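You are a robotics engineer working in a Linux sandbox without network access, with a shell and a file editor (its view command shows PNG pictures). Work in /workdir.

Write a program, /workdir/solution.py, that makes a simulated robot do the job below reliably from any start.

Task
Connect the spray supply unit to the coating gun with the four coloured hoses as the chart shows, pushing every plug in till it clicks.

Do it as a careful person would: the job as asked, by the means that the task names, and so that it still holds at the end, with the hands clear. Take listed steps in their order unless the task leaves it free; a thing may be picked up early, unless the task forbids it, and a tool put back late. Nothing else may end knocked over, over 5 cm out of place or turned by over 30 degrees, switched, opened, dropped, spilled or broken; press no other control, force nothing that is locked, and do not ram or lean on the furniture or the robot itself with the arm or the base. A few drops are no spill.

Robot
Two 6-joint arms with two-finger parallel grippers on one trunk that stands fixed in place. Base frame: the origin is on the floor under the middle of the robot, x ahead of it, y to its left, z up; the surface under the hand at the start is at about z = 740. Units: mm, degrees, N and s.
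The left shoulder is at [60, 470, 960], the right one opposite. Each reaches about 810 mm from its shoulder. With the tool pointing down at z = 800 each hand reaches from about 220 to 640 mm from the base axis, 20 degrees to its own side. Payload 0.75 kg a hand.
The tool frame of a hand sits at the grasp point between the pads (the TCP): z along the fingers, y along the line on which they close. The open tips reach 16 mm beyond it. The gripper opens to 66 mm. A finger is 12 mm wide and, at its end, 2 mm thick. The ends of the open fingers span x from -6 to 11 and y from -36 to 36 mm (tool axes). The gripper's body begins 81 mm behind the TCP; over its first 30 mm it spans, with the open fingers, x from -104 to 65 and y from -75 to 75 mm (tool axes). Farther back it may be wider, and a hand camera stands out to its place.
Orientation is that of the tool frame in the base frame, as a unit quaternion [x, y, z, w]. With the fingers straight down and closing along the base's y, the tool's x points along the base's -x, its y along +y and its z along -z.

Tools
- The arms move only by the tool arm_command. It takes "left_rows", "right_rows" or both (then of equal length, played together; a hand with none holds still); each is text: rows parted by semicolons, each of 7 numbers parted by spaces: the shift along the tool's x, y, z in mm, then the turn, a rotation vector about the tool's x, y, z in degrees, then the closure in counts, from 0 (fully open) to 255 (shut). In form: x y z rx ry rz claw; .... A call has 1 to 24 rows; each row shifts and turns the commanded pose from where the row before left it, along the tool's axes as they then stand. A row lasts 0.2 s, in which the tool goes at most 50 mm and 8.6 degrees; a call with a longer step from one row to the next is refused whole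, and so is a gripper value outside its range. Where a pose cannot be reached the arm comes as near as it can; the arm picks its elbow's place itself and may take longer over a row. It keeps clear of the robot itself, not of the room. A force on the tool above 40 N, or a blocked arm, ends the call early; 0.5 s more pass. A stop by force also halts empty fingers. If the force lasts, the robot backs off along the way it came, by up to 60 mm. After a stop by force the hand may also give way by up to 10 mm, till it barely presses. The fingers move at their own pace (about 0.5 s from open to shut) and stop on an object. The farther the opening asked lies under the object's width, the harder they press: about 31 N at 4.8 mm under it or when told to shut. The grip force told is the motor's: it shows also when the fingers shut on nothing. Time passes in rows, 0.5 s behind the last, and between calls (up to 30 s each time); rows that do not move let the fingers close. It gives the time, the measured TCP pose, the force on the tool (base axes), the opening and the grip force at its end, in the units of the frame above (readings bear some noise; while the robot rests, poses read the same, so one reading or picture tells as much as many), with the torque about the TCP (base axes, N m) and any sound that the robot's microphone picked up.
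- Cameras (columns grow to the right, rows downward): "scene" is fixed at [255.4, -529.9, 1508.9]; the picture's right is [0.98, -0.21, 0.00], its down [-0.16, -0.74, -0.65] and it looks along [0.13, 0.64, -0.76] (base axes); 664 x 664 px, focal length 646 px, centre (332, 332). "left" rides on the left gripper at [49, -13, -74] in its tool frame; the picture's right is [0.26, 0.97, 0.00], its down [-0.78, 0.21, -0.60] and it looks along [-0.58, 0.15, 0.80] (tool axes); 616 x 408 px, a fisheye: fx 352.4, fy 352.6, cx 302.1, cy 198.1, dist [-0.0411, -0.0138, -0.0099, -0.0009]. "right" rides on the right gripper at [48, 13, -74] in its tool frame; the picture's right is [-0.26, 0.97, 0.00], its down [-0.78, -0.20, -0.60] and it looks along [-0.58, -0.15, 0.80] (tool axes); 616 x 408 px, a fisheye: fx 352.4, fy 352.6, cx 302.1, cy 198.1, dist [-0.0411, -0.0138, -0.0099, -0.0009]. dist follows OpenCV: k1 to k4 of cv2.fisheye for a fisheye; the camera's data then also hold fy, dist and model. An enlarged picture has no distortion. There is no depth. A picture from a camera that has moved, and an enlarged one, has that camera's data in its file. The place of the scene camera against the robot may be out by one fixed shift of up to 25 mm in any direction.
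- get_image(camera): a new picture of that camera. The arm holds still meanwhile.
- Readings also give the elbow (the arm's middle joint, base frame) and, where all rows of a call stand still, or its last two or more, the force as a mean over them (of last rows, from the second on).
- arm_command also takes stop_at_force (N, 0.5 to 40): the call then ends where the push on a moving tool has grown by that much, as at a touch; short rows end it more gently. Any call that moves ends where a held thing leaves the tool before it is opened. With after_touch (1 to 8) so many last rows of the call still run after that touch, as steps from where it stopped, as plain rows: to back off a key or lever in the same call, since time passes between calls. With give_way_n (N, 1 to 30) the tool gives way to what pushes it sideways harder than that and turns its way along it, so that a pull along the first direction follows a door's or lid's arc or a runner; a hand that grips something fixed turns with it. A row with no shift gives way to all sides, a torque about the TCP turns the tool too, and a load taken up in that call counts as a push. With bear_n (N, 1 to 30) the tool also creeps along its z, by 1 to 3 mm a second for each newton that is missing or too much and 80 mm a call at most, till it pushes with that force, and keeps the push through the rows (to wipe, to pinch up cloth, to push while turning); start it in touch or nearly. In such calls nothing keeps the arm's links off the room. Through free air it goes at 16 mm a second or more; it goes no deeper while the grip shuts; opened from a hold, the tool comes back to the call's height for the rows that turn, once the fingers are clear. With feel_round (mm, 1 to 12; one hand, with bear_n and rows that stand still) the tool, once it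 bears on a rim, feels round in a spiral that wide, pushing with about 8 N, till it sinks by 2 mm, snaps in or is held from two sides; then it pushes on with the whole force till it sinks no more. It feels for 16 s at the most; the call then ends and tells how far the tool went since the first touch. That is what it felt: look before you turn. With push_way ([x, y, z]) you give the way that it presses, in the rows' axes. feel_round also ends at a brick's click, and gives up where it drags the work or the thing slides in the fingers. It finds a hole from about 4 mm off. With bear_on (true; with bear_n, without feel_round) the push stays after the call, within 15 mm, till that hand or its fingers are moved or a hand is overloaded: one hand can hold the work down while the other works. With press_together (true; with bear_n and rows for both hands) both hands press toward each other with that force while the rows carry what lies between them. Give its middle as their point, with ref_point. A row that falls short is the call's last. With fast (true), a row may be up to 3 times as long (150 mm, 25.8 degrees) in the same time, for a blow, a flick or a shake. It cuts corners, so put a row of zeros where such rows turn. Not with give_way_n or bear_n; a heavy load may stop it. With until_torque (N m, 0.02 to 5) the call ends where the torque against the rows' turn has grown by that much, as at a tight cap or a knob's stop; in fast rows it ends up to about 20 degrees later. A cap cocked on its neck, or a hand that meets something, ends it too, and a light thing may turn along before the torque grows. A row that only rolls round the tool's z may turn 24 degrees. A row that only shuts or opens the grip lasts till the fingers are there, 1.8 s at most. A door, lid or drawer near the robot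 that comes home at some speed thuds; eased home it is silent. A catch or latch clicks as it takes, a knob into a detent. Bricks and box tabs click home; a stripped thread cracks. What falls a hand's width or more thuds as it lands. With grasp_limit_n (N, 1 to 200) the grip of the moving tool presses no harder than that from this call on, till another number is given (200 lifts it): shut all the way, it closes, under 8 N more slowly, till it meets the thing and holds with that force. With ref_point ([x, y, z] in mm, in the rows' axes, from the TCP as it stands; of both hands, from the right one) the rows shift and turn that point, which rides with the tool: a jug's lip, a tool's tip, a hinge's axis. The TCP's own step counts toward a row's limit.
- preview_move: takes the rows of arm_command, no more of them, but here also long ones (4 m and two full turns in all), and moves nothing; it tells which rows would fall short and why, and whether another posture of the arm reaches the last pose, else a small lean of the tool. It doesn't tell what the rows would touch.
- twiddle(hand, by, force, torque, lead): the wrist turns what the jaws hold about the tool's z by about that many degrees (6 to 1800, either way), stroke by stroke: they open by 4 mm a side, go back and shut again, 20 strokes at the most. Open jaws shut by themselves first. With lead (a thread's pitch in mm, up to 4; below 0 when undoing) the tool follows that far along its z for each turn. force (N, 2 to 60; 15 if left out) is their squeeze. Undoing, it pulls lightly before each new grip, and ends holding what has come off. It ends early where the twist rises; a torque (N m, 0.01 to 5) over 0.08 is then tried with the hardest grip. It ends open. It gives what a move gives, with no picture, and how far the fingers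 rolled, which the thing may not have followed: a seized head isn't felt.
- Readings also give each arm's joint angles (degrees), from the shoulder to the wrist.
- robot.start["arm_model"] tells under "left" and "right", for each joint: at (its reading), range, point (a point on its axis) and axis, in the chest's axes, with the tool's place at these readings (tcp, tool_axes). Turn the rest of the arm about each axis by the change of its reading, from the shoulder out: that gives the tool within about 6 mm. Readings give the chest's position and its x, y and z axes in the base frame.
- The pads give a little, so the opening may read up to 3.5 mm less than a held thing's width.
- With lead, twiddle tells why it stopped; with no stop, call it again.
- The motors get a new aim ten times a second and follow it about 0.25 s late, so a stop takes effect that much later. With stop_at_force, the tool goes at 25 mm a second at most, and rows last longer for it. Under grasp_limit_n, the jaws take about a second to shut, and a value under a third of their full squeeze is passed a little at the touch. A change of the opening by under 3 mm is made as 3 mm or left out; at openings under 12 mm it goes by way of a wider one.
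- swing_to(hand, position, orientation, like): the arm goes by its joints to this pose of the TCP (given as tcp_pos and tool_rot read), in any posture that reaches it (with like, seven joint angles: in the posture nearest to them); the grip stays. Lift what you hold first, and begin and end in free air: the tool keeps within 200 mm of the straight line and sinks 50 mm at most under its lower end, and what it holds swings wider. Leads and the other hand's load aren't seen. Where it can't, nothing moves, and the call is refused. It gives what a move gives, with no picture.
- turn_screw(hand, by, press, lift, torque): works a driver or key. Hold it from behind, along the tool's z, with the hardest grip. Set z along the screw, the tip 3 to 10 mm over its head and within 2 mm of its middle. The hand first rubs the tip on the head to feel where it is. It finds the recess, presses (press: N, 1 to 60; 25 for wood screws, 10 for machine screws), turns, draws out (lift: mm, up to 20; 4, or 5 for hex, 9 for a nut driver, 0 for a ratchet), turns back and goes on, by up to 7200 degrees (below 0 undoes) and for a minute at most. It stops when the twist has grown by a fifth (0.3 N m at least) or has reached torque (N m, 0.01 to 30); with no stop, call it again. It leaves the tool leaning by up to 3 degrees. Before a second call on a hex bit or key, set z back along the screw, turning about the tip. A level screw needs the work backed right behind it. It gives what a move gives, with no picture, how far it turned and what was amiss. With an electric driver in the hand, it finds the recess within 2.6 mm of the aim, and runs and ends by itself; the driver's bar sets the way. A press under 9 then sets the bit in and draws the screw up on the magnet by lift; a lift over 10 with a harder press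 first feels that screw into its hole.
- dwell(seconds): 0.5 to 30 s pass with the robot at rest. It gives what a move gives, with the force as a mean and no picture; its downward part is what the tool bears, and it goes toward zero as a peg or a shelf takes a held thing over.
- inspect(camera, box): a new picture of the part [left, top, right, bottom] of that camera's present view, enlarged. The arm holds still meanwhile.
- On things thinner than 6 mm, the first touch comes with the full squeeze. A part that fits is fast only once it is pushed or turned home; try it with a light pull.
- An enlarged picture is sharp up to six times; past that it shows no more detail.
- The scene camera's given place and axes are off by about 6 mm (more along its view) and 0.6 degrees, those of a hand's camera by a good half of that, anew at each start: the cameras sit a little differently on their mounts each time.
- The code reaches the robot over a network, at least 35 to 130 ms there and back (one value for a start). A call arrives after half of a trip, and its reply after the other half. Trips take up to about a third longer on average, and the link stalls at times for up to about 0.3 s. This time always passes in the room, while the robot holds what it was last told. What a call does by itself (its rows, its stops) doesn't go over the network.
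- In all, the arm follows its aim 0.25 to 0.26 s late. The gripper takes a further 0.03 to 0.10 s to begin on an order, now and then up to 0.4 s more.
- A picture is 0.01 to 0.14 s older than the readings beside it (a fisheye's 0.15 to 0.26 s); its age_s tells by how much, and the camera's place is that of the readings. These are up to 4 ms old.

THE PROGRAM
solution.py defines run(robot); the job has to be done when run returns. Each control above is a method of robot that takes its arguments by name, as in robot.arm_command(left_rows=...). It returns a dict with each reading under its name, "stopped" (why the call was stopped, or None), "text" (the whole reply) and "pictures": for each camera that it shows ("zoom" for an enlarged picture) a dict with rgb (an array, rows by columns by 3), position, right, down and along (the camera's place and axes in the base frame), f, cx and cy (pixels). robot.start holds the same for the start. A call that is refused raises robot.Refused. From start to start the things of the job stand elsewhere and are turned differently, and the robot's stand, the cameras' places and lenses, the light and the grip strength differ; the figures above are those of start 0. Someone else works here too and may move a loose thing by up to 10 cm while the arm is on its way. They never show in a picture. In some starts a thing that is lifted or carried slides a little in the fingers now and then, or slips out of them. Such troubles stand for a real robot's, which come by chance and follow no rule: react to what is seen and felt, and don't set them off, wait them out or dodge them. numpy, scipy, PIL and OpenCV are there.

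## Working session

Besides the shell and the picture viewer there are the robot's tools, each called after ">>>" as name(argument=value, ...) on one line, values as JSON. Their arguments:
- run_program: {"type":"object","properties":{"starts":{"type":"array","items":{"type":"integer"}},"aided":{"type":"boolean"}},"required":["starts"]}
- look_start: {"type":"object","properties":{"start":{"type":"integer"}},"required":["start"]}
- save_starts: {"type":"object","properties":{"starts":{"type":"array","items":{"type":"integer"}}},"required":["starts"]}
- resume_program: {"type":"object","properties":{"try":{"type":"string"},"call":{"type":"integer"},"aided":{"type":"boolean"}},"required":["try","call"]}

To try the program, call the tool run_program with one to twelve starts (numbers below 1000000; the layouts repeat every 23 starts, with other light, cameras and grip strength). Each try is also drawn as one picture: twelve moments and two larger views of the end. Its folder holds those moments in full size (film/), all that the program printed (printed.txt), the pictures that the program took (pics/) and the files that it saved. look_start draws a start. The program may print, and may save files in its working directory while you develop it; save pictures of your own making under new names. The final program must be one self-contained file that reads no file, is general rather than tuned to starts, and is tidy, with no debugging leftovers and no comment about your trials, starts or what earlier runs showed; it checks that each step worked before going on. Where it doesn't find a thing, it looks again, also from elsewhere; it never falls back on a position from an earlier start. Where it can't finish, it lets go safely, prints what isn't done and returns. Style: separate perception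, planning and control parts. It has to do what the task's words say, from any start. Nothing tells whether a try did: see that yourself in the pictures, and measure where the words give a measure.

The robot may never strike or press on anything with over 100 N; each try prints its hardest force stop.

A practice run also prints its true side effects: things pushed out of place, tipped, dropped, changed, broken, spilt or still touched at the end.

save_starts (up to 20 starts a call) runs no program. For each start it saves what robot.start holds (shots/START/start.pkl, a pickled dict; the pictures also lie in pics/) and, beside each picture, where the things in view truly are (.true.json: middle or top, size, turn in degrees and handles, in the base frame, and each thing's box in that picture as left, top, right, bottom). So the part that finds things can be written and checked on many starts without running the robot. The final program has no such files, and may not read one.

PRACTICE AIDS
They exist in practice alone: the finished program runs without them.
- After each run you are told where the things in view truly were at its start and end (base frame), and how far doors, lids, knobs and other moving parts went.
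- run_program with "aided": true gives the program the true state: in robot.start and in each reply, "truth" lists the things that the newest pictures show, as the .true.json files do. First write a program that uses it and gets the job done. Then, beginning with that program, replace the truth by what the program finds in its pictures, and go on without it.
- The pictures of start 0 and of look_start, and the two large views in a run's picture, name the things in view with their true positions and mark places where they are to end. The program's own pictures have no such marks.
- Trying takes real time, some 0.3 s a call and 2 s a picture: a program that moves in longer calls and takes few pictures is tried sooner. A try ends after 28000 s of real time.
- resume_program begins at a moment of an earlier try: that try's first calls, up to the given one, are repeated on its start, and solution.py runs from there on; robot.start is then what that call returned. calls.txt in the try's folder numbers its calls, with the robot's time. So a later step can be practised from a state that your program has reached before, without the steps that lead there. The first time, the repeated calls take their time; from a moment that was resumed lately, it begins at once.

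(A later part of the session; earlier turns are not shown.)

```bash
cd /workdir && cat parts/40_job.py
```

```text
class Job:
    MOST_TRIES = 7
    PUSHES = ((17, (0, 0)), (20, (0, 0)), (20, (2, 0)), (20, (0, 2)), (20, (0, -2)), (20, (-2, 0)), (24, (0, 0)))  # N, lean

    def __init__(self, robot):
        self.robot = robot
        self.bench = Bench(robot.start)
        self.arms = {side: Arm(robot, side, self.bench) for side in ('left', 'right')}
        self.parked = set()
        self.links = []

    # ----- The room that the arms share

    def boxes(self):
        return self.bench.boxes() + [plug_box(link.socket) for link in self.links if link.done]

    def park(self, arm):
        if arm.side not in self.parked:
            arm.travel(Pose(np.array([270, 500 * arm.chain.outward, 990.0]), tool_axes(0, 0)), self.boxes())
            self.parked.add(arm.side)

    def use(self, side):
        """The arm on this side, with the other one out of its way."""
        self.park(self.arms['left' if side == 'right' else 'right'])
        self.parked.discard(side)
        return self.arms[side]

    def look_at(self, side, target, distance, ways):
        """A picture of the target, from the first of these ways that the arm reaches; or None."""
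        hand = viewpoint(self.arms[side].chain, self.arms[side].mount, target, distance, ways, self.boxes())
        if hand is None:
            return None
        arm = self.use(side)
        arm.asked_opening = FULL_OPENING
        arm.travel(hand, self.boxes())
        return arm.look()

    def overlook(self, target, distance, pitch):
        """A picture of the target from the front, by the handier arm if it can take one; or None."""
        sides = sorted(self.arms, key=lambda side: (np.linalg.norm(self.arms[side].chain.shoulder - target)
                                                    + 120 * (side in self.parked)))
        views = (self.look_at(side, target, distance, inward(self.arms[side].chain, pitch)) for side in sides)
        return next(filter(None, views), None)

    # ----- Finding things

    def find_unit(self, side, unit):
        """Finds the unit's sockets from above and from the front, which also shows how the hand truly lies."""
        arm = self.arms[side]
        views = [arm.view_of(self.robot.start['pictures'][side])]
        arm.mount = measure_mount(views)
        row = socket_row(arm.view_of(views[0].picture), unit)
        first = np.array([480, 230 if unit == 'supply' else 0, SOCKET_Z])
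        targets = [first + shift * Y_AXIS for shift in (0, 110, -110, 220, -220, 55, -55, 165, -165, 0)]
        for target in targets:
            view = self.look_at(side, row.mean(0) if len(row) else target, 340, inward(arm.chain, 0))
            if view is not None:
                views.append(view)
                arm.mount = measure_mount(views)
                view = arm.view_of(view.picture)
            seen, row = len(row), [] if view is None else socket_row(view, unit)
            if len(row) == 4:
                self.bench.add_rings(side, view, unit, range(4), sharpened(view, row, unit))
                return self.calibrate(side, unit)
            if len(row) < seen:
                row = []
        raise Setback(f'the sockets of the {unit} unit were not found')

    def calibrate(self, side, unit):
        """Sights the unit's sockets from several ways, which shows how the arm's joints truly stand."""
        for distance, pitch, yaws in ((215, 25, (0, 15, 30)), (240, 10, (60, 45, 30)), (240, 10, (-55, -40, -25, -10))):
            view = self.look_at(side, self.bench.socket(unit, 1.5), distance, inward(self.arms[side].chain, pitch, yaws))
            if view is not None:
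                indices, rings = known_rings(view, self.bench.socket(unit, np.arange(4)))
                if len(rings) > 1:
                    self.bench.add_rings(side, view, unit, indices, sharpened(view, rings, unit))

    def read_labels(self, side, unit):
        """Pictures of the labels above the unit's sockets."""
        arm, labels = self.arms[side], {}
        areas = np.array([label_points(self.bench.socket(unit, index), unit) for index in range(4)])
        for aside in (15, 60, -60, 110, -110):
            target = self.bench.socket(unit, 1.5) + [0, aside * arm.chain.outward, 20]
            if self.look_at(side, target, 310, inward(arm.chain, 20)):
                view = arm.look(areas.reshape(-1, 3))
                labels = {index: printed(view, area) for index, area in enumerate(areas) if view.shows(area).mean() > 0.98} | labels
            if len(labels) == len(areas):
                return [labels[index] for index in sorted(labels)]
        raise Setback(f'the labels of the {unit} unit could not be read')

    def read_chart(self, side, unit):
        """For each hose colour, the index of its socket on the unit."""
        labels = self.read_labels(side, unit)
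        around = target = self.bench.socket(unit, 1.5) + [215, 0, 110]
        other = 'left' if side == 'right' else 'right'
        for hand, distance, aside in ((side, 400, 0), (side, 400, 0), (other, 400, 0), (side, 460, 50),
                                      (side, 340, -50), (other, 460, -50), (other, 340, 50)):
            view = self.look_at(hand, target + aside * Y_AXIS, distance, inward(self.arms[hand].chain, 12))
            fields = chart_fields(view, unit, around) if view else {}
            if fields:
                points = np.reshape(list(fields.values()), (-1, 3))
                target = points.mean(0)
            if len(fields) == len(VIVID) and (column := read_column(self.arms[hand].look(points), fields, labels)):
                return column
        raise Setback(f'the chart could not be read for the {unit} unit')

    def note_plugs(self, view, links):
        """Gives each plug in the view to the open link of its colour that expects one nearest to it."""
        face = min(x for x, _ in self.bench.middles.values())
        for colour in {link.colour for link in links}:
            ends = [link for link in self.links if link.colour == colour and not link.done]
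            found = find_plugs(view, colour, self.boxes(), lambda places: np.abs(places[:, 0] - face + 120) < 190)
            found += [each for end in ends if end.tries for each in find_in_socket(view, colour, end.socket, self.boxes())]
            for plug, _ in sorted(found, key=lambda each: each[1]):
                link = min(ends, key=lambda end: np.linalg.norm(end.place - plug.p))
                if link in links:
                    link.plug = plug
        for link in links:
            link.place = link.place if link.plug is None else link.plug.p

    def table_targets(self, beyond):
        """Places along the table in front of the units, up to so far beyond the middles of their rows of sockets."""
        (face, left), (_, right) = self.bench.middles['supply'], self.bench.middles['gun']
        return [np.array([face - 110, y, TABLE]) for y in np.arange(right - beyond, left + beyond, 115)]

    def overview(self):
        """Looks along the hoses, for their plugs and for which hose lies across which."""
        for target in self.table_targets(175):
            view = self.overlook(target, 330, -18)
            if view is not None:
                self.note_plugs(view, [link for link in self.links if link.plug is None])
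                for upper, lower, y in crossings(view, target, self.boxes()):
                    for link, top in itertools.product(self.links, repeat=2):
                        if (top.colour, link.colour, top.unit) == (upper, lower, link.unit) and link.beyond(y * Y_AXIS) > -60:
                            link.under.add(top)

    def survey(self, links):
        """Looks over the table till the plugs of these links are found, the likeliest places first."""
        for pitch, beyond in ((-18, 275), (0, 335)):
            targets = self.table_targets(beyond)
            while targets and (missing := [link for link in links if link.plug is None]):
                target = targets.pop(np.argmin([min(abs(link.place[1] - y) for link in missing) for _, y, _ in targets]))
                view = self.overlook(target, 330, pitch)
                if view is not None:
                    self.note_plugs(view, missing)

    # ----- Taking a plug

    def plan(self, link, obstacles, only_shift):
        """How to take the link's plug: to plug it in, or else to lay it in a better place."""
        boxes, plans = self.boxes(), []
        for arm in self.arms.values():
            plans += [] if only_shift else plugging_plans(arm.chain, link.plug, obstacles, link.socket, boxes)
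            plans += shifting_plans(arm.chain, link.plug, obstacles, boxes)
        variety = np.random.default_rng(link.tries).uniform(0, 2 * (link.tries - link.shifts - 1), len(plans))
        costs = {plan: plan.cost + extra + 2 * (plan.side in self.parked) + (0 if plan.plugs_in else 9 + 6 * link.shifts)
                 for plan, extra in zip(plans, variety)}
        while costs:
            plan = min(costs, key=lambda each: costs[each] + link.handicaps[each.side])
            del costs[plan]
            arm, above = self.arms[plan.side], backed(plan.hand, 70)
            if arm.chain.reaches(plan.hand) and arm.chain.reaches(above):
                if plan.side in self.parked or arm.can_go(above, backed(plan.hand, -4)):
                    return plan
                link.handicaps[plan.side] += 1.5
        raise Setback('there is no way to take the plug')

    def examine(self, link, plan):
        """Measures the link's plug from above, with the hand that is to take it. Returns the picture."""
        view = self.look_at(plan.side, link.plug.p, 195, downward(self.arms[plan.side].chain.angles(plan.hand)[0]))
        if view is None:
            link.handicaps[plan.side] += 10
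            raise Setback('the plug cannot be seen from close by')
        link.plug = None
        self.note_plugs(view, [link])
        if link.plug is None:
            raise Setback('the plug is no longer where it was seen')
        self.measure(self.arms[plan.side].look(round_plug(link.plug, 20)), link, [3, 3, 1.5, 6, 5])
        return view

    def measure(self, view, link, spread):
        """Sharpens what is known of the plug's pose, if its outline is clear."""
        plug, support, match = fit_plug(view, link.colour, link.plug, spread, self.bench.boxes())
        if support > 0.45 and match > 0.3:
            link.plug, link.place = plug, plug.p
        elif best_match(view, link.colour, link.plug, [1.5, 1.5, 1, 2, 2, 0.1])[1] < 0.35:
            link.plug = None
            raise Setback('the plug is not where it was expected')

    def pick(self, arm, link, grasp, slide):
        """Takes the plug, slides it free and lifts it. Returns the hand's pose in the plug's frame."""
        def hand():
            return lying(link.plug.p, link.plug.heading) @ grasp.hand

        arm.asked_opening = grasp.opening
        arm.move(*route(arm.chain, arm.pose, backed(hand(), 70), grasp.opening + 10, self.boxes()), backed(hand(), 36))
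        self.measure(arm.look(round_plug(link.plug, 20)), link, [3, 3, 2.5, 2.5, 3])
        arm.reach(backed(hand(), 18), 2.0)
        arm.reach(backed(hand(), grasp.rise), 2.2)
        if grasp.rise > 0.8:
            arm.grip(grasp.width + 1)
            arm.move(hand())
        grip = replace(grasp, skew=0, pitch=grasp.pitch - link.plug.tilt, roll=0).hand
        stuck, link.plug = link.in_socket, None
        arm.grip(0)
        self.check_hold(arm, grasp.on_hose)
        if stuck:
            self.pull_out(arm, grip)
        else:
            free = arm.pose.shifted(slide + 8 * Z_AXIS)
            if slide.any() and clearance(stacked([free]), grasp.width, self.boxes()) > 4 and arm.chain.reaches(free):
                arm.move(arm.pose.shifted(8 * Z_AXIS), free, stride=10.0)
            arm.move(backed(arm.pose, 55))
            arm.anchor()
        self.check_hold(arm, grasp.on_hose)
        return grip

    @staticmethod
    def check_hold(arm, on_hose=False):
        low, high = (2.5, 9) if on_hose else (12, 19.5)
        if not low < arm.opening < high:
            raise Setback(f'the fingers are {arm.opening:.0f} mm apart, so they do not hold the plug')

    def held(self, view, link, grip):
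        """The hand's pose in the frame of the plug that it holds, as the view shows it."""
        fits = []
        for pitch in (0, 15, -15, 30, -30):
            prior = (view.hand @ grip.inverse()).varied([0, 0, 0, 0, pitch, 0])
            fits.append(fit_plug(view, link.colour, prior, [4, 0.7, 3, 3, 8]))
            if fits[-1][1] > 0.56:
                break
        plug, support, _ = max(fits, key=lambda fit: fit[1] + 0.2 * fit[2])
        if support < 0.42:
            raise Setback('the plug has moved too far in the fingers')
        axis = plug.R[:, 0]
        side = unit_vector(np.cross(axis, view.hand.R[:, 2]))
        return Pose(plug.p, np.c_[axis, side, np.cross(axis, side)]).inverse() @ view.hand

    def put_down(self, arm, link, spot, grasp):
        hand = backed(spot @ grasp.upright, 4)
        arm.travel(backed(hand, 30), self.boxes())
        arm.reach(hand, 3.0)
        link.place = spot.p
        self.let_go(arm, grasp.opening)

    def let_go(self, arm, opening):
        arm.grip(opening)
        arm.move(backed(arm.pose, 70))
        arm.anchor()

    # ----- Plugging in

    def sight(self, arm, link, socket, grip, within):
        """A picture of the held plug before its socket, the hold on the plug, and a test for what the plug hides."""
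        self.check_hold(arm)
        around = socket + grid([0], [-1, 1], [-1, 1]) * (within + 13)
        view = arm.look(np.vstack([around, round_plug(arm.pose @ grip.inverse(), 5)]))
        grip = self.held(view, link, grip)
        return view, grip, behind_plug(view, view.hand @ grip.inverse())

    def find_socket(self, arm, link, grip, roll):
        """Carries the plug to its socket. Returns the socket's place and the hold on the plug, as one picture shows them."""
        expected = link.socket
        below = 0.7 * max(arm.chain.angles(grip)[1] - 24, 0)  # the flatter the fingers lie, the more the plug hides
        for aside in (5, -7, 17):
            arm.travel(plugging_pose(grip, expected - [0, aside * arm.chain.outward, below], roll, 45), self.boxes())
            view, grip, hidden = self.sight(arm, link, expected, grip, 16)
            for guess in find_rings(view, expected, (26, 26), hidden):
                socket, support = fit_ring(view, guess, RING_RADIUS[link.unit], [6, 6, 6], hidden)
                if support > 0.3 and np.abs(guess - expected).max() <= 16:
                    return socket, grip
        raise Setback('the socket was not seen')

    def choose_roll(self, arm, link, grip):
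        roll, cost = best_roll(arm.chain, grip, link.socket, self.boxes())
        if cost > 26 or grip.local(np.zeros(3))[2] > TIP_Z + 1.5:
            raise Setback('the plug lies badly in the fingers')
        return roll

    def plug_in(self, arm, link, grip):
        grip = self.held(arm.look(round_plug(arm.pose @ grip.inverse(), 8)), link, grip)
        roll = self.choose_roll(arm, link, grip)
        socket, grip = self.find_socket(arm, link, grip, roll)
        for _ in range(3):
            arm.move(plugging_pose(grip, socket, roll, 28), stride=10.0)
            view, grip, hidden = self.sight(arm, link, socket, grip, 6)
            self.choose_roll(arm, link, grip)
            ring, support = max((fit_ring(view, socket + shift, RING_RADIUS[link.unit], [3, 6, 6], hidden)
                                 for shift in grid([0], [0, -2, 2], [0, -2, 2])), key=lambda fit: fit[1])
            socket = ring if support > 0.35 else socket
            if self.push_home(arm, grip, socket, roll):
                link.done, link.place = True, link.socket
                return self.let_go(arm, 26)
            self.check_hold(arm)
            self.pull_out(arm, grip)
            arm.move(plugging_pose(grip, socket, roll, 45))
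            arm.anchor()
        raise Setback('the plug did not click in')

    def push_home(self, arm, grip, socket, roll):
        """Sets the plug's tip into the socket and pushes, wiggling it if need be. Returns whether it clicked."""
        plug, socket = grip.local(np.zeros(3)), socket + 0.8 * Z_AXIS  # the hand sinks as it goes in

        def short():
            return socket[0] - SEAT - arm.pose.place(plug)[0]

        for run_up in (15, 38, 38):
            arm.move(*(plugging_pose(grip, socket, roll, by) for by in dict.fromkeys((run_up, 15))), stride=5.0)
            if np.linalg.norm((arm.pose.place(plug) - socket)[1:]) < 2.2:
                break
        arm.move(plugging_pose(grip, socket, roll, 6.5), stride=3.0)
        arm.sounds.clear()
        if short() > 10:
            arm.push(plugging_pose(grip, socket, roll, 5), plug, 6)
        for force, lean in self.PUSHES:
            if arm.heard('snap') or not -1 < short() < 10:
                break
            arm.push(plugging_pose(grip, socket, roll, 2, lean), plug, force)
        return arm.heard('snap')

    @staticmethod
    def pull_out(arm, grip):
        """Draws the held plug straight out of the socket."""
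        out = arm.pose.shifted(-20 * X_AXIS)
        for force in (2, 10, 18, 26):
            arm.push(out, grip.local(np.zeros(3)), -force)
            if arm.pose.p[0] < out.p[0] + 10:
                return
        raise Setback('the plug sticks in the socket')

    # ----- The whole job

    def prepare(self, link, only_shift):
        """Finds the link's plug, and settles on a plan with the hand that has looked at it last.

        Returns the plan, that hand's picture and what lies round the plug.
        """
        self.survey([link])
        if link.plug is None:
            raise Setback('the plug was not found')
        plan = self.plan(link, np.zeros((0, 3)), only_shift)
        for _ in range(3):
            side, view = plan.side, self.examine(link, plan)
            obstacles = clutter(view, link.colour, link.plug, self.boxes())
            plan = self.plan(link, obstacles, only_shift)
            if plan.side == side:
                return plan, view, obstacles
        raise Setback('neither hand can take the plug')

    def connect(self, link, only_shift):
        """Takes the link's plug, and plugs it in or lays it in a better place.

        With only_shift, that is where it can rest while the other end of its hose is plugged in.
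        """
        plan, view, obstacles = self.prepare(link, only_shift)
        arm, least = self.arms[plan.side], max(link.beyond(link.rest), link.beyond(link.place)) - 20 if only_shift else 60
        if not plan.plugs_in:
            link.shifts += 1
            table = link.socket * [1, 1, 0] + [-110, link.outward * max(least, link.beyond(link.place)), TABLE]
            view = self.look_at(plan.side, table, 330, inward(arm.chain, -18)) or view
        spot = plan_spot(self.bench.chains.values(), arm.chain, link, plan.grasp, least, view, self.boxes())
        if spot is None and not plan.plugs_in:
            link.handicaps[plan.side] += 3
            raise Setback('there is no better place for the plug')
        spot = spot or lying([*link.place[:2], TABLE + HEX_RADIUS], link.plug.heading)
        try:
            grip = self.pick(arm, link, plan.grasp, slide_free(link.plug, plan.grasp, obstacles))
            if plan.plugs_in:
                self.plug_in(arm, link, grip)
            else:
                self.put_down(arm, link, spot, plan.grasp)
                link.plug = spot
        except Setback:
            self.recover(arm, link, spot, plan.grasp)
            raise
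        finally:
            link.drag_other()

    def recover(self, arm, link, spot, grasp):
        """Lays down what the hand holds, and takes the hand up."""
        if arm.asked_opening == 0 and arm.opening > 2 and arm.pose.p[2] > TABLE + 35:
            with suppress(Setback):
                arm.move(arm.pose.shifted(-np.clip(arm.pose.p[0] - link.socket[0] + 50, 0, 40) * X_AXIS))
                return self.put_down(arm, link, spot, grasp)
        if not link.done:
            link.place = np.array([*arm.pose.p[:2], TABLE])
        self.let_go(arm, grasp.opening)

    def lay_out(self, columns):
        """Makes the links from the chart's columns, which give for each unit and colour the index of a socket."""
        for colour in columns['supply']:
            ends = [Link(colour, unit, column[colour], self.bench.socket(unit, column[colour]),
                         self.bench.socket(unit, 1.5) + [-110, 130 * OUTWARD[unit], -50]) for unit, column in columns.items()]
            ends[0].other, ends[1].other = ends[::-1]
            self.links += ends

    def open_links(self):
        return [link for link in self.links if not link.done and link.tries < self.MOST_TRIES]

    def connect_all(self):
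        while links := self.open_links():
            link = min(links, key=lambda each: lateness(each, self.links))
            only_shift = link.other in links and link.other.exposed and link.other.tries < 3
            link = link.other if only_shift else link
            link.tries += 1
            try:
                self.connect(link, only_shift)
                if link.done and link.other.done:
                    for each in self.open_links():
                        each.plug = None
                    self.survey(self.open_links())
            except Setback as setback:
                print(f'{link}: {setback}')

    def check(self, unit):
        """Looks whether the unit's plugs are still home. One that two pictures show standing out is open again."""
        plugged = [link for link in self.links if link.done and link.unit == unit]
        doubts = dict.fromkeys(plugged, 0)
        for pitch, aside in ((0, 0), (10, 50), (10, -50), (-10, 0)):
            view = doubts and self.overlook(self.bench.socket(unit, 1.5) + [-SEAT, aside, 0], 270, pitch)
            if view:
                arm = next(arm for side, arm in self.arms.items() if side not in self.parked)
                gaps = {link: stand_out(arm.look(round_plug(seated(link.socket), 14)), link.colour, link.socket,
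                                        self.bench.boxes()) for link in plugged}
                limit = np.median([gap for gap in gaps.values() if np.isfinite(gap)] or [0]) + 2.5
                doubts = {link: count + (gaps[link] > limit) for link, count in doubts.items() if not gaps[link] <= limit}
        for link in (link for link, count in doubts.items() if count >= 2):
            print(f'{link}: the plug is no longer home')
            link.done, link.plug = False, None

    def work(self):
        columns = {}
        for side, unit in (('left', 'supply'), ('right', 'gun')):
            self.find_unit(side, unit)
            columns[unit] = self.read_chart(side, unit)
        self.lay_out(columns)
        self.overview()
        self.survey(self.links)
        while self.open_links():
            self.connect_all()
            for unit in columns:
                self.check(unit)


def run(robot):
    job = Job(robot)
    try:
        job.work()
    except Setback as setback:
        print(f'Given up: {setback}')
    for arm in job.arms.values():
        with suppress(Setback):
            job.park(arm)
    for link in job.links:
        if not link.done:
            print(f'Not done: {link}')
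```

>>> run_program(starts=[101,108,112,90,79,100,104,103,115,116,117,118], aided=true)

```text
start 101: the program ran to its end; ended at 484 s after 318 calls; force stops 5, the hardest at 40 N; side effects: none; picture: runs/036_start101/film.png
truly, at the start (base frame, mm): blue spray hose middle [410.0, 154.0, 744.0]; blue hose plug middle [402.0, 409.0, 747.0], turned -1.0 degrees; blue hose plug middle [442.0, -101.0, 747.0], turned -172.0 degrees; yellow spray hose middle [242.0, -1.0, 744.0]; yellow hose plug middle [236.0, 256.0, 747.0], turned 1.0 degrees; yellow hose plug middle [248.0, -257.0, 747.0], turned -179.0 degrees; red spray hose middle [384.0, 81.0, 744.0]; red hose plug middle [387.0, 338.0, 747.0], turned 0.0 degrees; red hose plug middle [366.0, -174.0, 747.0], turned 172.0 degrees; white spray hose middle [292.0, 96.0, 744.0]; white hose plug middle [308.0, 352.0, 747.0], turned -4.0 degrees; white hose plug middle [277.0, -161.0, 747.0], turned 176.0 degrees; brass basket nut middle [462.0, -420.0, 746.0], turned 90.0 degrees
truly, at the end (base frame, mm): blue spray hose middle [343.0, 100.0, 763.0]; blue hose plug middle [444.0, 264.0, 790.0], turned -88.0 degrees; blue hose plug middle [444.0, -73.0, 790.0], turned -91.0 degrees; yellow spray hose middle [327.0, 90.0, 770.0]; yellow hose plug middle [444.0, 217.0, 790.0], turned -89.0 degrees; yellow hose plug middle [444.0, 19.0, 790.0], turned -89.0 degrees; red spray hose middle [327.0, 30.0, 767.0]; red hose plug middle [443.0, 171.0, 790.0], turned -89.0 degrees; red hose plug middle [444.0, -118.0, 790.0], turned -92.0 degrees; white spray hose middle [323.0, 37.0, 767.0]; white hose plug middle [444.0, 126.0, 790.0], turned -90.0 degrees; white hose plug middle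 [444.0, -27.0, 790.0], turned -89.0 degrees; basket top plate middle [352.0, -500.0, 752.0], turned -90.0 degrees; brass basket nut middle [462.0, -475.0, 746.0], turned 90.0 degrees; brass basket nut middle [462.0, -530.0, 746.0], turned 90.0 degrees; brass basket nut middle [462.0, -420.0, 746.0], turned 90.0 degrees
blue hose to socket 3 of the gun unit: the right arm was stopped: stopped in row 3 (right hand): the held thing left the tool; the commanded pose is now the measured one
real 968 s from 20:03:21, sim 484 s, 318 calls {'arm_command': array([183. , 577.3]), 'get_image': array([ 41. , 122.4]), 'inspect': array([ 56. , 144.5]), 'preview_move': array([19. , 18.3]), 'swing_to': array([19., 22.])}

start 108: the program ran to its end; ended at 628 s after 402 calls; force stops 10, the hardest at 40 N; side effects: none; picture: runs/036_start108/film.png
truly, at the start (base frame, mm): blue spray hose middle [405.0, 76.0, 745.0]; blue hose plug middle [394.0, 332.0, 747.0], turned 2.0 degrees; blue hose plug middle [410.0, -180.0, 747.0], turned 179.0 degrees; yellow spray hose middle [246.0, 188.0, 744.0]; yellow hose plug middle [254.0, 444.0, 747.0], turned -2.0 degrees; yellow hose plug middle [237.0, -69.0, 747.0], turned 178.0 degrees; red spray hose middle [419.0, 208.0, 744.0]; red hose plug middle [451.0, 462.0, 747.0], turned -8.0 degrees; red hose plug middle [367.0, -41.0, 747.0], turned 164.0 degrees; white spray hose middle [332.0, 225.0, 744.0]; white hose plug middle [366.0, 479.0, 747.0], turned -8.0 degrees; white hose plug middle [298.0, -30.0, 747.0], turned 172.0 degrees; brass basket nut middle [462.0, -320.0, 746.0], turned 90.0 degrees; hose chart middle [695.0, 167.0, 885.0], turned -91.0 degrees
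truly, at the end (base frame, mm): blue spray hose middle [340.0, 193.0, 766.0]; blue hose plug middle [443.0, 363.0, 790.0], turned -87.0 degrees; blue hose plug middle [444.0, 27.0, 789.0], turned -91.0 degrees; yellow spray hose middle [321.0, 194.0, 769.0]; yellow hose plug middle [444.0, 318.0, 790.0], turned 91.0 degrees; yellow hose plug middle [443.0, 119.0, 789.0], turned 90.0 degrees; red spray hose middle [340.0, 147.0, 765.0]; red hose plug middle [444.0, 272.0, 790.0], turned -90.0 degrees; red hose plug middle [444.0, -19.0, 790.0], turned -92.0 degrees; white spray hose middle [318.0, 155.0, 765.0]; white hose plug middle [444.0, 226.0, 790.0], turned -91.0 degrees; white hose plug middle [443.0, 72.0, 790.0], turned -87.0 degrees; basket top plate middle [352.0, -400.0, 752.0], turned -90.0 degrees; basket frame middle [442.0, -570.0, 788.0], turned -90.0 degrees; glass basket tube middle [372.0, -723.0, 787.0], turned -90.0 degrees; brass basket nut middle [462.0, -430.0, 746.0], turned 90.0 degrees
yellow hose to socket 1 of the gun unit: the plug has moved too far in the fingers
real 1249 s from 20:03:18, sim 628 s, 402 calls {'arm_command': array([236. , 781.6]), 'get_image': array([ 53. , 146.2]), 'inspect': array([ 65. , 164.5]), 'preview_move': array([21., 21.]), 'swing_to': array([27. , 36.2])}

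start 112: the program ran to its end; ended at 449 s after 294 calls; force stops 5, the hardest at 40 N; side effects: none; picture: runs/036_start112/film.png
truly, at the start (base frame, mm): blue spray hose middle [415.0, 48.0, 744.0]; blue hose plug middle [407.0, 304.0, 747.0], turned 2.0 degrees; blue hose plug middle [423.0, -209.0, 747.0], turned -178.0 degrees; yellow spray hose middle [273.0, -38.0, 744.0]; yellow hose plug middle [262.0, 219.0, 747.0], turned 3.0 degrees; yellow hose plug middle [289.0, -295.0, 747.0], turned -172.0 degrees; red spray hose middle [382.0, -14.0, 744.0]; red hose plug middle [391.0, 243.0, 747.0], turned -2.0 degrees; red hose plug middle [373.0, -270.0, 747.0], turned 178.0 degrees; white spray hose middle [329.0, 67.0, 744.0]; white hose plug middle [355.0, 322.0, 747.0], turned -7.0 degrees; white hose plug middle [325.0, -190.0, 747.0], turned -174.0 degrees; hose chart middle [704.0, 51.0, 885.0], turned -88.0 degrees
truly, at the end (base frame, mm): blue spray hose middle [342.0, 48.0, 765.0]; blue hose plug middle [444.0, 213.0, 790.0], turned -87.0 degrees; blue hose plug middle [444.0, -123.0, 790.0], turned -90.0 degrees; yellow spray hose middle [319.0, 46.0, 766.0]; yellow hose plug middle [443.0, 167.0, 790.0], turned -87.0 degrees; yellow hose plug middle [444.0, -31.0, 790.0], turned -88.0 degrees; red spray hose middle [337.0, -3.0, 766.0]; red hose plug middle [443.0, 122.0, 790.0], turned -90.0 degrees; red hose plug middle [444.0, -169.0, 790.0], turned -91.0 degrees; white spray hose middle [314.0, -2.0, 769.0]; white hose plug middle [444.0, 76.0, 790.0], turned -90.0 degrees; white hose plug middle [444.0, -77.0, 790.0], turned -90.0 degrees; basket top plate middle [352.0, -550.0, 752.0], turned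 -90.0 degrees; brass basket nut middle [462.0, -525.0, 746.0], turned 90.0 degrees; brass basket nut middle [462.0, -470.0, 746.0], turned 90.0 degrees; brass basket nut middle [462.0, -580.0, 746.0], turned 90.0 degrees
real 956 s from 20:02:25, sim 449 s, 294 calls {'arm_command': array([164. , 545.3]), 'get_image': array([ 38. , 132.5]), 'inspect': array([ 60. , 161.6]), 'preview_move': array([16. , 16.4]), 'swing_to': array([16. , 22.8])}

start 90: the program ran to its end; ended at 440 s after 310 calls; force stops 8, the hardest at 40 N; side effects: none; picture: runs/036_start90/film.png
truly, at the start (base frame, mm): blue spray hose middle [464.0, 115.0, 746.0]; blue hose plug middle [502.0, 367.0, 747.0], turned 2.0 degrees; blue hose plug middle [373.0, -122.0, 748.0], turned 153.0 degrees; yellow spray hose middle [323.0, -33.0, 744.0]; yellow hose plug middle [297.0, 223.0, 747.0], turned 6.0 degrees; yellow hose plug middle [349.0, -288.0, 747.0], turned -174.0 degrees; red spray hose middle [458.0, 11.0, 744.0]; red hose plug middle [451.0, 266.0, 747.0], turned 6.0 degrees; red hose plug middle [430.0, -242.0, 747.0], turned 172.0 degrees; white spray hose middle [418.0, 77.0, 744.0]; white hose plug middle [407.0, 333.0, 747.0], turned -1.0 degrees; white hose plug middle [455.0, -177.0, 748.0], turned -167.0 degrees
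truly, at the end (base frame, mm): blue spray hose middle [391.0, 100.0, 765.0]; blue hose plug middle [494.0, 264.0, 790.0], turned -90.0 degrees; blue hose plug middle [494.0, -73.0, 790.0], turned -90.0 degrees; yellow spray hose middle [374.0, 96.0, 764.0]; yellow hose plug middle [494.0, 218.0, 790.0], turned -89.0 degrees; yellow hose plug middle [493.0, 19.0, 789.0], turned -85.0 degrees; red spray hose middle [382.0, 40.0, 766.0]; red hose plug middle [494.0, 172.0, 790.0], turned -90.0 degrees; red hose plug middle [494.0, -119.0, 790.0], turned -90.0 degrees; white spray hose middle [365.0, 41.0, 768.0]; white hose plug middle [494.0, 126.0, 790.0], turned -90.0 degrees; white hose plug middle [494.0, -27.0, 790.0], turned -89.0 degrees; basket top plate middle [402.0, -500.0, 752.0], turned -90.0 degrees; brass basket nut middle [512.0, -530.0, 746.0], turned 90.0 degrees; brass basket nut middle [512.0, -475.0, 746.0], turned 90.0 degrees; brass basket nut middle [512.0, -420.0, 746.0], turned 90.0 degrees
real 952 s from 20:01:41, sim 440 s, 310 calls {'arm_command': array([171. , 553.1]), 'get_image': array([ 41., 132.]), 'inspect': array([ 58. , 142.6]), 'preview_move': array([20., 20.]), 'swing_to': array([20. , 25.7])}

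start 79: the program ran to its end; ended at 443 s after 293 calls; force stops 7, the hardest at 40 N; side effects: none; picture: runs/036_start79/film.png
truly, at the start (base frame, mm): blue spray hose middle [413.0, 298.0, 745.0]; blue hose plug middle [355.0, 548.0, 747.0], turned 10.0 degrees; blue hose plug middle [484.0, 51.0, 747.0], turned -162.0 degrees; yellow spray hose middle [304.0, 84.0, 744.0]; yellow hose plug middle [288.0, 340.0, 747.0], turned 4.0 degrees; yellow hose plug middle [321.0, -172.0, 747.0], turned -175.0 degrees; red spray hose middle [404.0, 154.0, 744.0]; red hose plug middle [470.0, 402.0, 747.0], turned -15.0 degrees; red hose plug middle [377.0, -100.0, 747.0], turned -175.0 degrees; white spray hose middle [319.0, 267.0, 744.0]; white hose plug middle [289.0, 522.0, 747.0], turned 7.0 degrees; white hose plug middle [341.0, 11.0, 747.0], turned -178.0 degrees; basket frame middle [492.0, -520.0, 788.0], turned -90.0 degrees; basket top plate middle [402.0, -350.0, 752.0], turned -90.0 degrees; glass basket tube middle [422.0, -673.0, 787.0], turned -90.0 degrees; basket hanger rod middle [587.0, -350.0, 790.0], turned 90.0 degrees
truly, at the end (base frame, mm): blue spray hose middle [387.0, 246.0, 768.0]; blue hose plug middle [494.0, 413.0, 790.0], turned -89.0 degrees; blue hose plug middle [494.0, 77.0, 790.0], turned -91.0 degrees; yellow spray hose middle [377.0, 252.0, 772.0]; yellow hose plug middle [494.0, 368.0, 790.0], turned -89.0 degrees; yellow hose plug middle [494.0, 169.0, 790.0], turned -89.0 degrees; red spray hose middle [387.0, 197.0, 764.0]; red hose plug middle [493.0, 322.0, 790.0], turned -89.0 degrees; red hose plug middle [493.0, 32.0, 789.0], turned -93.0 degrees; white spray hose middle [365.0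, 208.0, 766.0]; white hose plug middle [494.0, 276.0, 790.0], turned -90.0 degrees; white hose plug middle [493.0, 123.0, 790.0], turned -88.0 degrees; basket frame middle [492.0, -520.0, 788.0], turned -90.0 degrees; basket top plate middle [402.0, -350.0, 752.0], turned -90.0 degrees; glass basket tube middle [482.0, -673.0, 787.0], turned -90.0 degrees; brass basket nut middle [512.0, -380.0, 746.0], turned 90.0 degrees
real 930 s from 20:02:28, sim 443 s, 293 calls {'arm_command': array([161. , 527.8]), 'get_image': array([ 42., 134.]), 'inspect': array([ 54. , 145.7]), 'preview_move': array([18. , 17.3]), 'swing_to': array([18. , 25.8])}

start 100: the program ran to its end; ended at 515 s after 354 calls; force stops 7, the hardest at 40 N; side effects: none; picture: runs/036_start100/film.png
truly, at the start (base frame, mm): blue spray hose middle [320.0, -45.0, 744.0]; blue hose plug middle [313.0, 212.0, 747.0], turned 4.0 degrees; blue hose plug middle [321.0, -302.0, 747.0], turned -179.0 degrees; yellow spray hose middle [294.0, 122.0, 744.0]; yellow hose plug middle [297.0, 379.0, 747.0], turned 0.0 degrees; yellow hose plug middle [297.0, -135.0, 747.0], turned -178.0 degrees; red spray hose middle [489.0, 28.0, 744.0]; red hose plug middle [474.0, 285.0, 747.0], turned 3.0 degrees; red hose plug middle [503.0, -228.0, 747.0], turned -177.0 degrees; white spray hose middle [357.0, 41.0, 744.0]; white hose plug middle [329.0, 293.0, 747.0], turned 1.0 degrees; white hose plug middle [446.0, -197.0, 747.0], turned -148.0 degrees
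truly, at the end (base frame, mm): blue spray hose middle [389.0, 99.0, 769.0]; blue hose plug middle [493.0, 263.0, 790.0], turned -88.0 degrees; blue hose plug middle [494.0, -73.0, 790.0], turned -91.0 degrees; yellow spray hose middle [370.0, 95.0, 767.0]; yellow hose plug middle [494.0, 218.0, 790.0], turned -89.0 degrees; yellow hose plug middle [494.0, 19.0, 789.0], turned -88.0 degrees; red spray hose middle [384.0, 43.0, 766.0]; red hose plug middle [494.0, 172.0, 790.0], turned -90.0 degrees; red hose plug middle [494.0, -119.0, 790.0], turned -90.0 degrees; white spray hose middle [364.0, 49.0, 768.0]; white hose plug middle [494.0, 126.0, 790.0], turned -90.0 degrees; white hose plug middle [494.0, -27.0, 789.0], turned -88.0 degrees; basket top plate middle [402.0, -500.0, 752.0], turned -90.0 degrees; brass basket nut middle [512.0, -475.0, 746.0], turned 90.0 degrees; brass basket nut middle [512.0, -530.0, 746.0], turned 90.0 degrees; brass basket nut middle [512.0, -420.0, 746.0], turned 90.0 degrees
real 1095 s from 20:01:42, sim 515 s, 354 calls {'arm_command': array([200. , 659.9]), 'get_image': array([ 45. , 135.2]), 'inspect': array([ 66. , 167.2]), 'preview_move': array([21., 21.]), 'swing_to': array([22. , 30.2])}

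start 104: the program ran to its end; ended at 507 s after 337 calls; force stops 6, the hardest at 40 N; side effects: none; picture: runs/036_start104/film.png
truly, at the start (base frame, mm): blue spray hose middle [457.0, 195.0, 744.0]; blue hose plug middle [490.0, 449.0, 747.0], turned -5.0 degrees; blue hose plug middle [434.0, -61.0, 747.0], turned -178.0 degrees; yellow spray hose middle [345.0, 89.0, 744.0]; yellow hose plug middle [352.0, 346.0, 747.0], turned -1.0 degrees; yellow hose plug middle [339.0, -167.0, 747.0], turned 179.0 degrees; red spray hose middle [519.0, 125.0, 748.0]; red hose plug middle [428.0, 362.0, 748.0], turned 32.0 degrees; red hose plug middle [542.0, -126.0, 747.0], turned 173.0 degrees; white spray hose middle [407.0, 80.0, 744.0]; white hose plug middle [404.0, 337.0, 747.0], turned 1.0 degrees; white hose plug middle [409.0, -176.0, 747.0], turned -179.0 degrees
truly, at the end (base frame, mm): blue spray hose middle [437.0, 150.0, 770.0]; blue hose plug middle [543.0, 313.0, 790.0], turned -87.0 degrees; blue hose plug middle [543.0, -22.0, 790.0], turned -93.0 degrees; yellow spray hose middle [428.0, 140.0, 772.0]; yellow hose plug middle [544.0, 268.0, 789.0], turned -87.0 degrees; yellow hose plug middle [544.0, 69.0, 790.0], turned -89.0 degrees; red spray hose middle [432.0, 87.0, 765.0]; red hose plug middle [544.0, 222.0, 790.0], turned -90.0 degrees; red hose plug middle [544.0, -69.0, 790.0], turned -90.0 degrees; white spray hose middle [415.0, 108.0, 766.0]; white hose plug middle [544.0, 176.0, 790.0], turned -91.0 degrees; white hose plug middle [543.0, 22.0, 790.0], turned -87.0 degrees; basket top plate middle [452.0, -450.0, 752.0], turned -90.0 degrees; basket frame middle [542.0, -620.0, 788.0], turned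 -90.0 degrees; brass basket nut middle [562.0, -480.0, 746.0], turned 90.0 degrees; brass basket nut middle [562.0, -425.0, 746.0], turned 90.0 degrees
red hose to socket 4 of the gun unit: the plug lies badly in the fingers
real 1036 s from 20:03:23, sim 507 s, 337 calls {'arm_command': array([193. , 606.7]), 'get_image': array([ 46. , 143.5]), 'inspect': array([ 58. , 153.5]), 'preview_move': array([20. , 19.7]), 'swing_to': array([20. , 27.2])}

start 103: the program ran to its end; ended at 499 s after 342 calls; force stops 13, the hardest at 40 N; side effects: none; picture: runs/036_start103/film.png
truly, at the start (base frame, mm): blue spray hose middle [531.0, 51.0, 744.0]; blue hose plug middle [547.0, 308.0, 747.0], turned -3.0 degrees; blue hose plug middle [524.0, -206.0, 747.0], turned -178.0 degrees; yellow spray hose middle [343.0, 69.0, 744.0]; yellow hose plug middle [332.0, 326.0, 747.0], turned 3.0 degrees; yellow hose plug middle [354.0, -187.0, 747.0], turned -177.0 degrees; red spray hose middle [482.0, 194.0, 744.0]; red hose plug middle [526.0, 445.0, 747.0], turned -14.0 degrees; red hose plug middle [470.0, -62.0, 747.0], turned -179.0 degrees; white spray hose middle [432.0, 147.0, 744.0]; white hose plug middle [465.0, 402.0, 747.0], turned -7.0 degrees; white hose plug middle [400.0, -107.0, 747.0], turned 173.0 degrees
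truly, at the end (base frame, mm): blue spray hose middle [451.0, 129.0, 764.0]; blue hose plug middle [544.0, 313.0, 790.0], turned -89.0 degrees; blue hose plug middle [543.0, -24.0, 790.0], turned -87.0 degrees; yellow spray hose middle [418.0, 173.0, 765.0]; yellow hose plug middle [544.0, 268.0, 790.0], turned -90.0 degrees; yellow hose plug middle [544.0, 69.0, 790.0], turned -90.0 degrees; red spray hose middle [431.0, 98.0, 772.0]; red hose plug middle [544.0, 222.0, 790.0], turned -89.0 degrees; red hose plug middle [543.0, -68.0, 790.0], turned -92.0 degrees; white spray hose middle [419.0, 90.0, 764.0]; white hose plug middle [544.0, 176.0, 790.0], turned -91.0 degrees; white hose plug middle [543.0, 22.0, 789.0], turned -86.0 degrees; basket top plate middle [452.0, -450.0, 752.0], turned -90.0 degrees; basket frame middle [542.0, -620.0, 788.0], turned -90.0 degrees; brass basket nut middle [562.0, -480.0, 746.0], turned 90.0 degrees; brass basket nut middle [562.0, -425.0, 746.0], turned 90.0 degrees
real 1079 s from 20:01:43, sim 498 s, 342 calls {'arm_command': array([194. , 657.5]), 'get_image': array([ 48. , 143.9]), 'inspect': array([ 59. , 148.4]), 'preview_move': array([20. , 18.1]), 'swing_to': array([21. , 29.8])}

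start 115: the program ran to its end; ended at 499 s after 340 calls; force stops 7, the hardest at 40 N; side effects: none; picture: runs/036_start115/film.png
truly, at the start (base frame, mm): blue spray hose middle [459.0, 17.0, 744.0]; blue hose plug middle [479.0, 273.0, 747.0], turned -5.0 degrees; blue hose plug middle [439.0, -240.0, 747.0], turned 176.0 degrees; yellow spray hose middle [299.0, 88.0, 744.0]; yellow hose plug middle [302.0, 345.0, 747.0], turned -1.0 degrees; yellow hose plug middle [296.0, -169.0, 747.0], turned 179.0 degrees; red spray hose middle [431.0, 92.0, 744.0]; red hose plug middle [444.0, 348.0, 747.0], turned 2.0 degrees; red hose plug middle [408.0, -164.0, 747.0], turned 177.0 degrees; white spray hose middle [401.0, 160.0, 746.0]; white hose plug middle [369.0, 415.0, 748.0], turned -178.0 degrees; white hose plug middle [468.0, -86.0, 748.0], turned 19.0 degrees
truly, at the end (base frame, mm): blue spray hose middle [390.0, 146.0, 763.0]; blue hose plug middle [494.0, 314.0, 790.0], turned -89.0 degrees; blue hose plug middle [492.0, -23.0, 789.0], turned -91.0 degrees; yellow spray hose middle [375.0, 147.0, 767.0]; yellow hose plug middle [494.0, 268.0, 790.0], turned -89.0 degrees; yellow hose plug middle [493.0, 68.0, 790.0], turned -87.0 degrees; red spray hose middle [386.0, 96.0, 766.0]; red hose plug middle [494.0, 222.0, 790.0], turned -89.0 degrees; red hose plug middle [494.0, -68.0, 790.0], turned -92.0 degrees; white spray hose middle [364.0, 93.0, 770.0]; white hose plug middle [494.0, 176.0, 790.0], turned 90.0 degrees; white hose plug middle [493.0, 23.0, 790.0], turned 90.0 degrees; basket top plate middle [402.0, -450.0, 752.0], turned -90.0 degrees; basket frame middle [492.0, -620.0, 788.0], turned -90.0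 degrees; brass basket nut middle [512.0, -480.0, 746.0], turned 90.0 degrees; brass basket nut middle [512.0, -425.0, 746.0], turned 90.0 degrees
real 1072 s from 20:01:42, sim 499 s, 340 calls {'arm_command': array([195. , 631.9]), 'get_image': array([ 50., 152.]), 'inspect': array([ 58. , 159.9]), 'preview_move': array([17. , 17.2]), 'swing_to': array([20. , 25.9])}

start 116: the program ran to its end; ended at 475 s after 315 calls; force stops 5, the hardest at 40 N; side effects: none; picture: runs/036_start116/film.png
truly, at the start (base frame, mm): blue spray hose middle [452.0, -99.0, 744.0]; blue hose plug middle [433.0, 157.0, 747.0], turned 4.0 degrees; blue hose plug middle [471.0, -355.0, 747.0], turned -175.0 degrees; yellow spray hose middle [298.0, 50.0, 744.0]; yellow hose plug middle [294.0, 307.0, 747.0], turned 1.0 degrees; yellow hose plug middle [301.0, -206.0, 747.0], turned -179.0 degrees; red spray hose middle [469.0, 6.0, 744.0]; red hose plug middle [458.0, 262.0, 747.0], turned 2.0 degrees; red hose plug middle [481.0, -251.0, 747.0], turned -177.0 degrees; white spray hose middle [353.0, -9.0, 744.0]; white hose plug middle [343.0, 248.0, 747.0], turned 2.0 degrees; white hose plug middle [363.0, -265.0, 747.0], turned -178.0 degrees; brass basket nut middle [512.0, -470.0, 746.0], turned 90.0 degrees; hose chart middle [722.0, 65.0, 885.0], turned -86.0 degrees
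truly, at the end (base frame, mm): blue spray hose middle [390.0, 47.0, 765.0]; blue hose plug middle [493.0, 213.0, 790.0], turned -87.0 degrees; blue hose plug middle [494.0, -123.0, 790.0], turned -91.0 degrees; yellow spray hose middle [371.0, 47.0, 766.0]; yellow hose plug middle [494.0, 168.0, 790.0], turned -89.0 degrees; yellow hose plug middle [494.0, -31.0, 790.0], turned -88.0 degrees; red spray hose middle [384.0, -5.0, 766.0]; red hose plug middle [494.0, 122.0, 790.0], turned -90.0 degrees; red hose plug middle [494.0, -169.0, 790.0], turned -90.0 degrees; white spray hose middle [365.0, -5.0, 767.0]; white hose plug middle [494.0, 76.0, 790.0], turned -90.0 degrees; white hose plug middle [494.0, -77.0, 789.0], turned -89.0 degrees; basket top plate middle [402.0, -550.0, 752.0], turned -90.0 degrees; brass basket nut middle [512.0, -525.0, 746.0], turned 90.0 degrees; brass basket nut middle [512.0, -470.0, 746.0], turned 90.0 degrees; brass basket nut middle [512.0, -580.0, 746.0], turned 90.0 degrees
real 951 s from 20:02:28, sim 475 s, 315 calls {'arm_command': array([178. , 541.3]), 'get_image': array([ 43. , 139.5]), 'inspect': array([ 56. , 143.3]), 'preview_move': array([18. , 16.8]), 'swing_to': array([20., 22.])}

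start 117: the program ran to its end; ended at 473 s after 315 calls; force stops 5, the hardest at 40 N; side effects: none; picture: runs/036_start117/film.png
truly, at the start (base frame, mm): blue spray hose middle [400.0, 44.0, 746.0]; blue hose plug middle [403.0, 301.0, 747.0], turned 0.0 degrees; blue hose plug middle [413.0, -213.0, 747.0], turned -172.0 degrees; yellow spray hose middle [253.0, 8.0, 744.0]; yellow hose plug middle [261.0, 265.0, 747.0], turned -2.0 degrees; yellow hose plug middle [246.0, -248.0, 747.0], turned 178.0 degrees; red spray hose middle [426.0, -63.0, 744.0]; red hose plug middle [375.0, 188.0, 747.0], turned 9.0 degrees; red hose plug middle [482.0, -314.0, 747.0], turned -164.0 degrees; white spray hose middle [288.0, 138.0, 744.0]; white hose plug middle [295.0, 395.0, 747.0], turned -1.0 degrees; white hose plug middle [282.0, -119.0, 747.0], turned 179.0 degrees; hose chart middle [679.0, 51.0, 885.0], turned -90.0 degrees
truly, at the end (base frame, mm): blue spray hose middle [341.0, 97.0, 768.0]; blue hose plug middle [444.0, 264.0, 790.0], turned 90.0 degrees; blue hose plug middle [443.0, -72.0, 789.0], turned 88.0 degrees; yellow spray hose middle [324.0, 92.0, 769.0]; yellow hose plug middle [444.0, 19.0, 790.0], turned -89.0 degrees; red spray hose middle [330.0, 40.0, 766.0]; red hose plug middle [443.0, -118.0, 789.0], turned -91.0 degrees; white spray hose middle [315.0, 56.0, 768.0]; white hose plug middle [444.0, -27.0, 790.0], turned -90.0 degrees; basket top plate middle [352.0, -500.0, 752.0], turned -90.0 degrees; brass basket nut middle [462.0, -530.0, 746.0], turned 90.0 degrees; brass basket nut middle [462.0, -475.0, 746.0], turned 90.0 degrees; brass basket nut middle [462.0, -420.0, 746.0], turned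 90.0 degrees; basket frame middle [442.0, -670.0, 788.0], turned -90.0 degrees; basket hanger rod middle [537.0, -500.0, 790.0], turned 90.0 degrees; hanger stand middle [537.0, -500.0, 753.0], turned -90.0 degrees
real 989 s from 20:02:26, sim 473 s, 315 calls {'arm_command': array([181. , 582.7]), 'get_image': array([ 44., 144.]), 'inspect': array([ 56. , 143.5]), 'preview_move': array([16. , 14.2]), 'swing_to': array([18. , 23.9])}

start 118: the program ran to its end; ended at 428 s after 282 calls; force stops 8, the hardest at 40 N; side effects: none; picture: runs/036_start118/film.png
truly, at the start (base frame, mm): blue spray hose middle [353.0, 1.0, 747.0]; blue hose plug middle [385.0, 256.0, 748.0], turned -7.0 degrees; blue hose plug middle [344.0, -256.0, 748.0], turned -177.0 degrees; yellow spray hose middle [351.0, 8.0, 746.0]; yellow hose plug middle [292.0, 257.0, 747.0], turned 10.0 degrees; yellow hose plug middle [425.0, -237.0, 748.0], turned -163.0 degrees; red spray hose middle [459.0, 102.0, 744.0]; red hose plug middle [406.0, 353.0, 747.0], turned 12.0 degrees; red hose plug middle [512.0, -149.0, 747.0], turned -168.0 degrees; white spray hose middle [358.0, 72.0, 746.0]; white hose plug middle [334.0, 328.0, 747.0], turned 6.0 degrees; white hose plug middle [361.0, -183.0, 748.0], turned 175.0 degrees
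truly, at the end (base frame, mm): blue spray hose middle [390.0, 144.0, 772.0]; blue hose plug middle [493.0, 313.0, 790.0], turned -87.0 degrees; blue hose plug middle [494.0, -22.0, 790.0], turned -92.0 degrees; yellow spray hose middle [374.0, 140.0, 766.0]; yellow hose plug middle [493.0, 267.0, 790.0], turned -87.0 degrees; yellow hose plug middle [493.0, 68.0, 789.0], turned -85.0 degrees; red spray hose middle [383.0, 95.0, 766.0]; red hose plug middle [494.0, 222.0, 790.0], turned -90.0 degrees; red hose plug middle [494.0, -68.0, 789.0], turned -90.0 degrees; white spray hose middle [365.0, 100.0, 766.0]; white hose plug middle [494.0, 176.0, 790.0], turned -91.0 degrees; white hose plug middle [493.0, 22.0, 789.0], turned -86.0 degrees; basket top plate middle [402.0, -450.0, 752.0], turned -90.0 degrees; basket frame middle [492.0, -620.0, 788.0], turned -90.0 degrees; brass basket nut middle [512.0, -480.0, 746.0], turned 90.0 degrees; brass basket nut middle [512.0, -425.0, 746.0], turned 90.0 degrees
yellow hose to socket 1 of the gun unit: the plug cannot be seen from close by
real 933 s from 20:03:14, sim 428 s, 282 calls {'arm_command': array([160. , 565.8]), 'get_image': array([ 37. , 114.1]), 'inspect': array([ 53., 140.]), 'preview_move': array([15. , 14.4]), 'swing_to': array([17., 22.])}
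```

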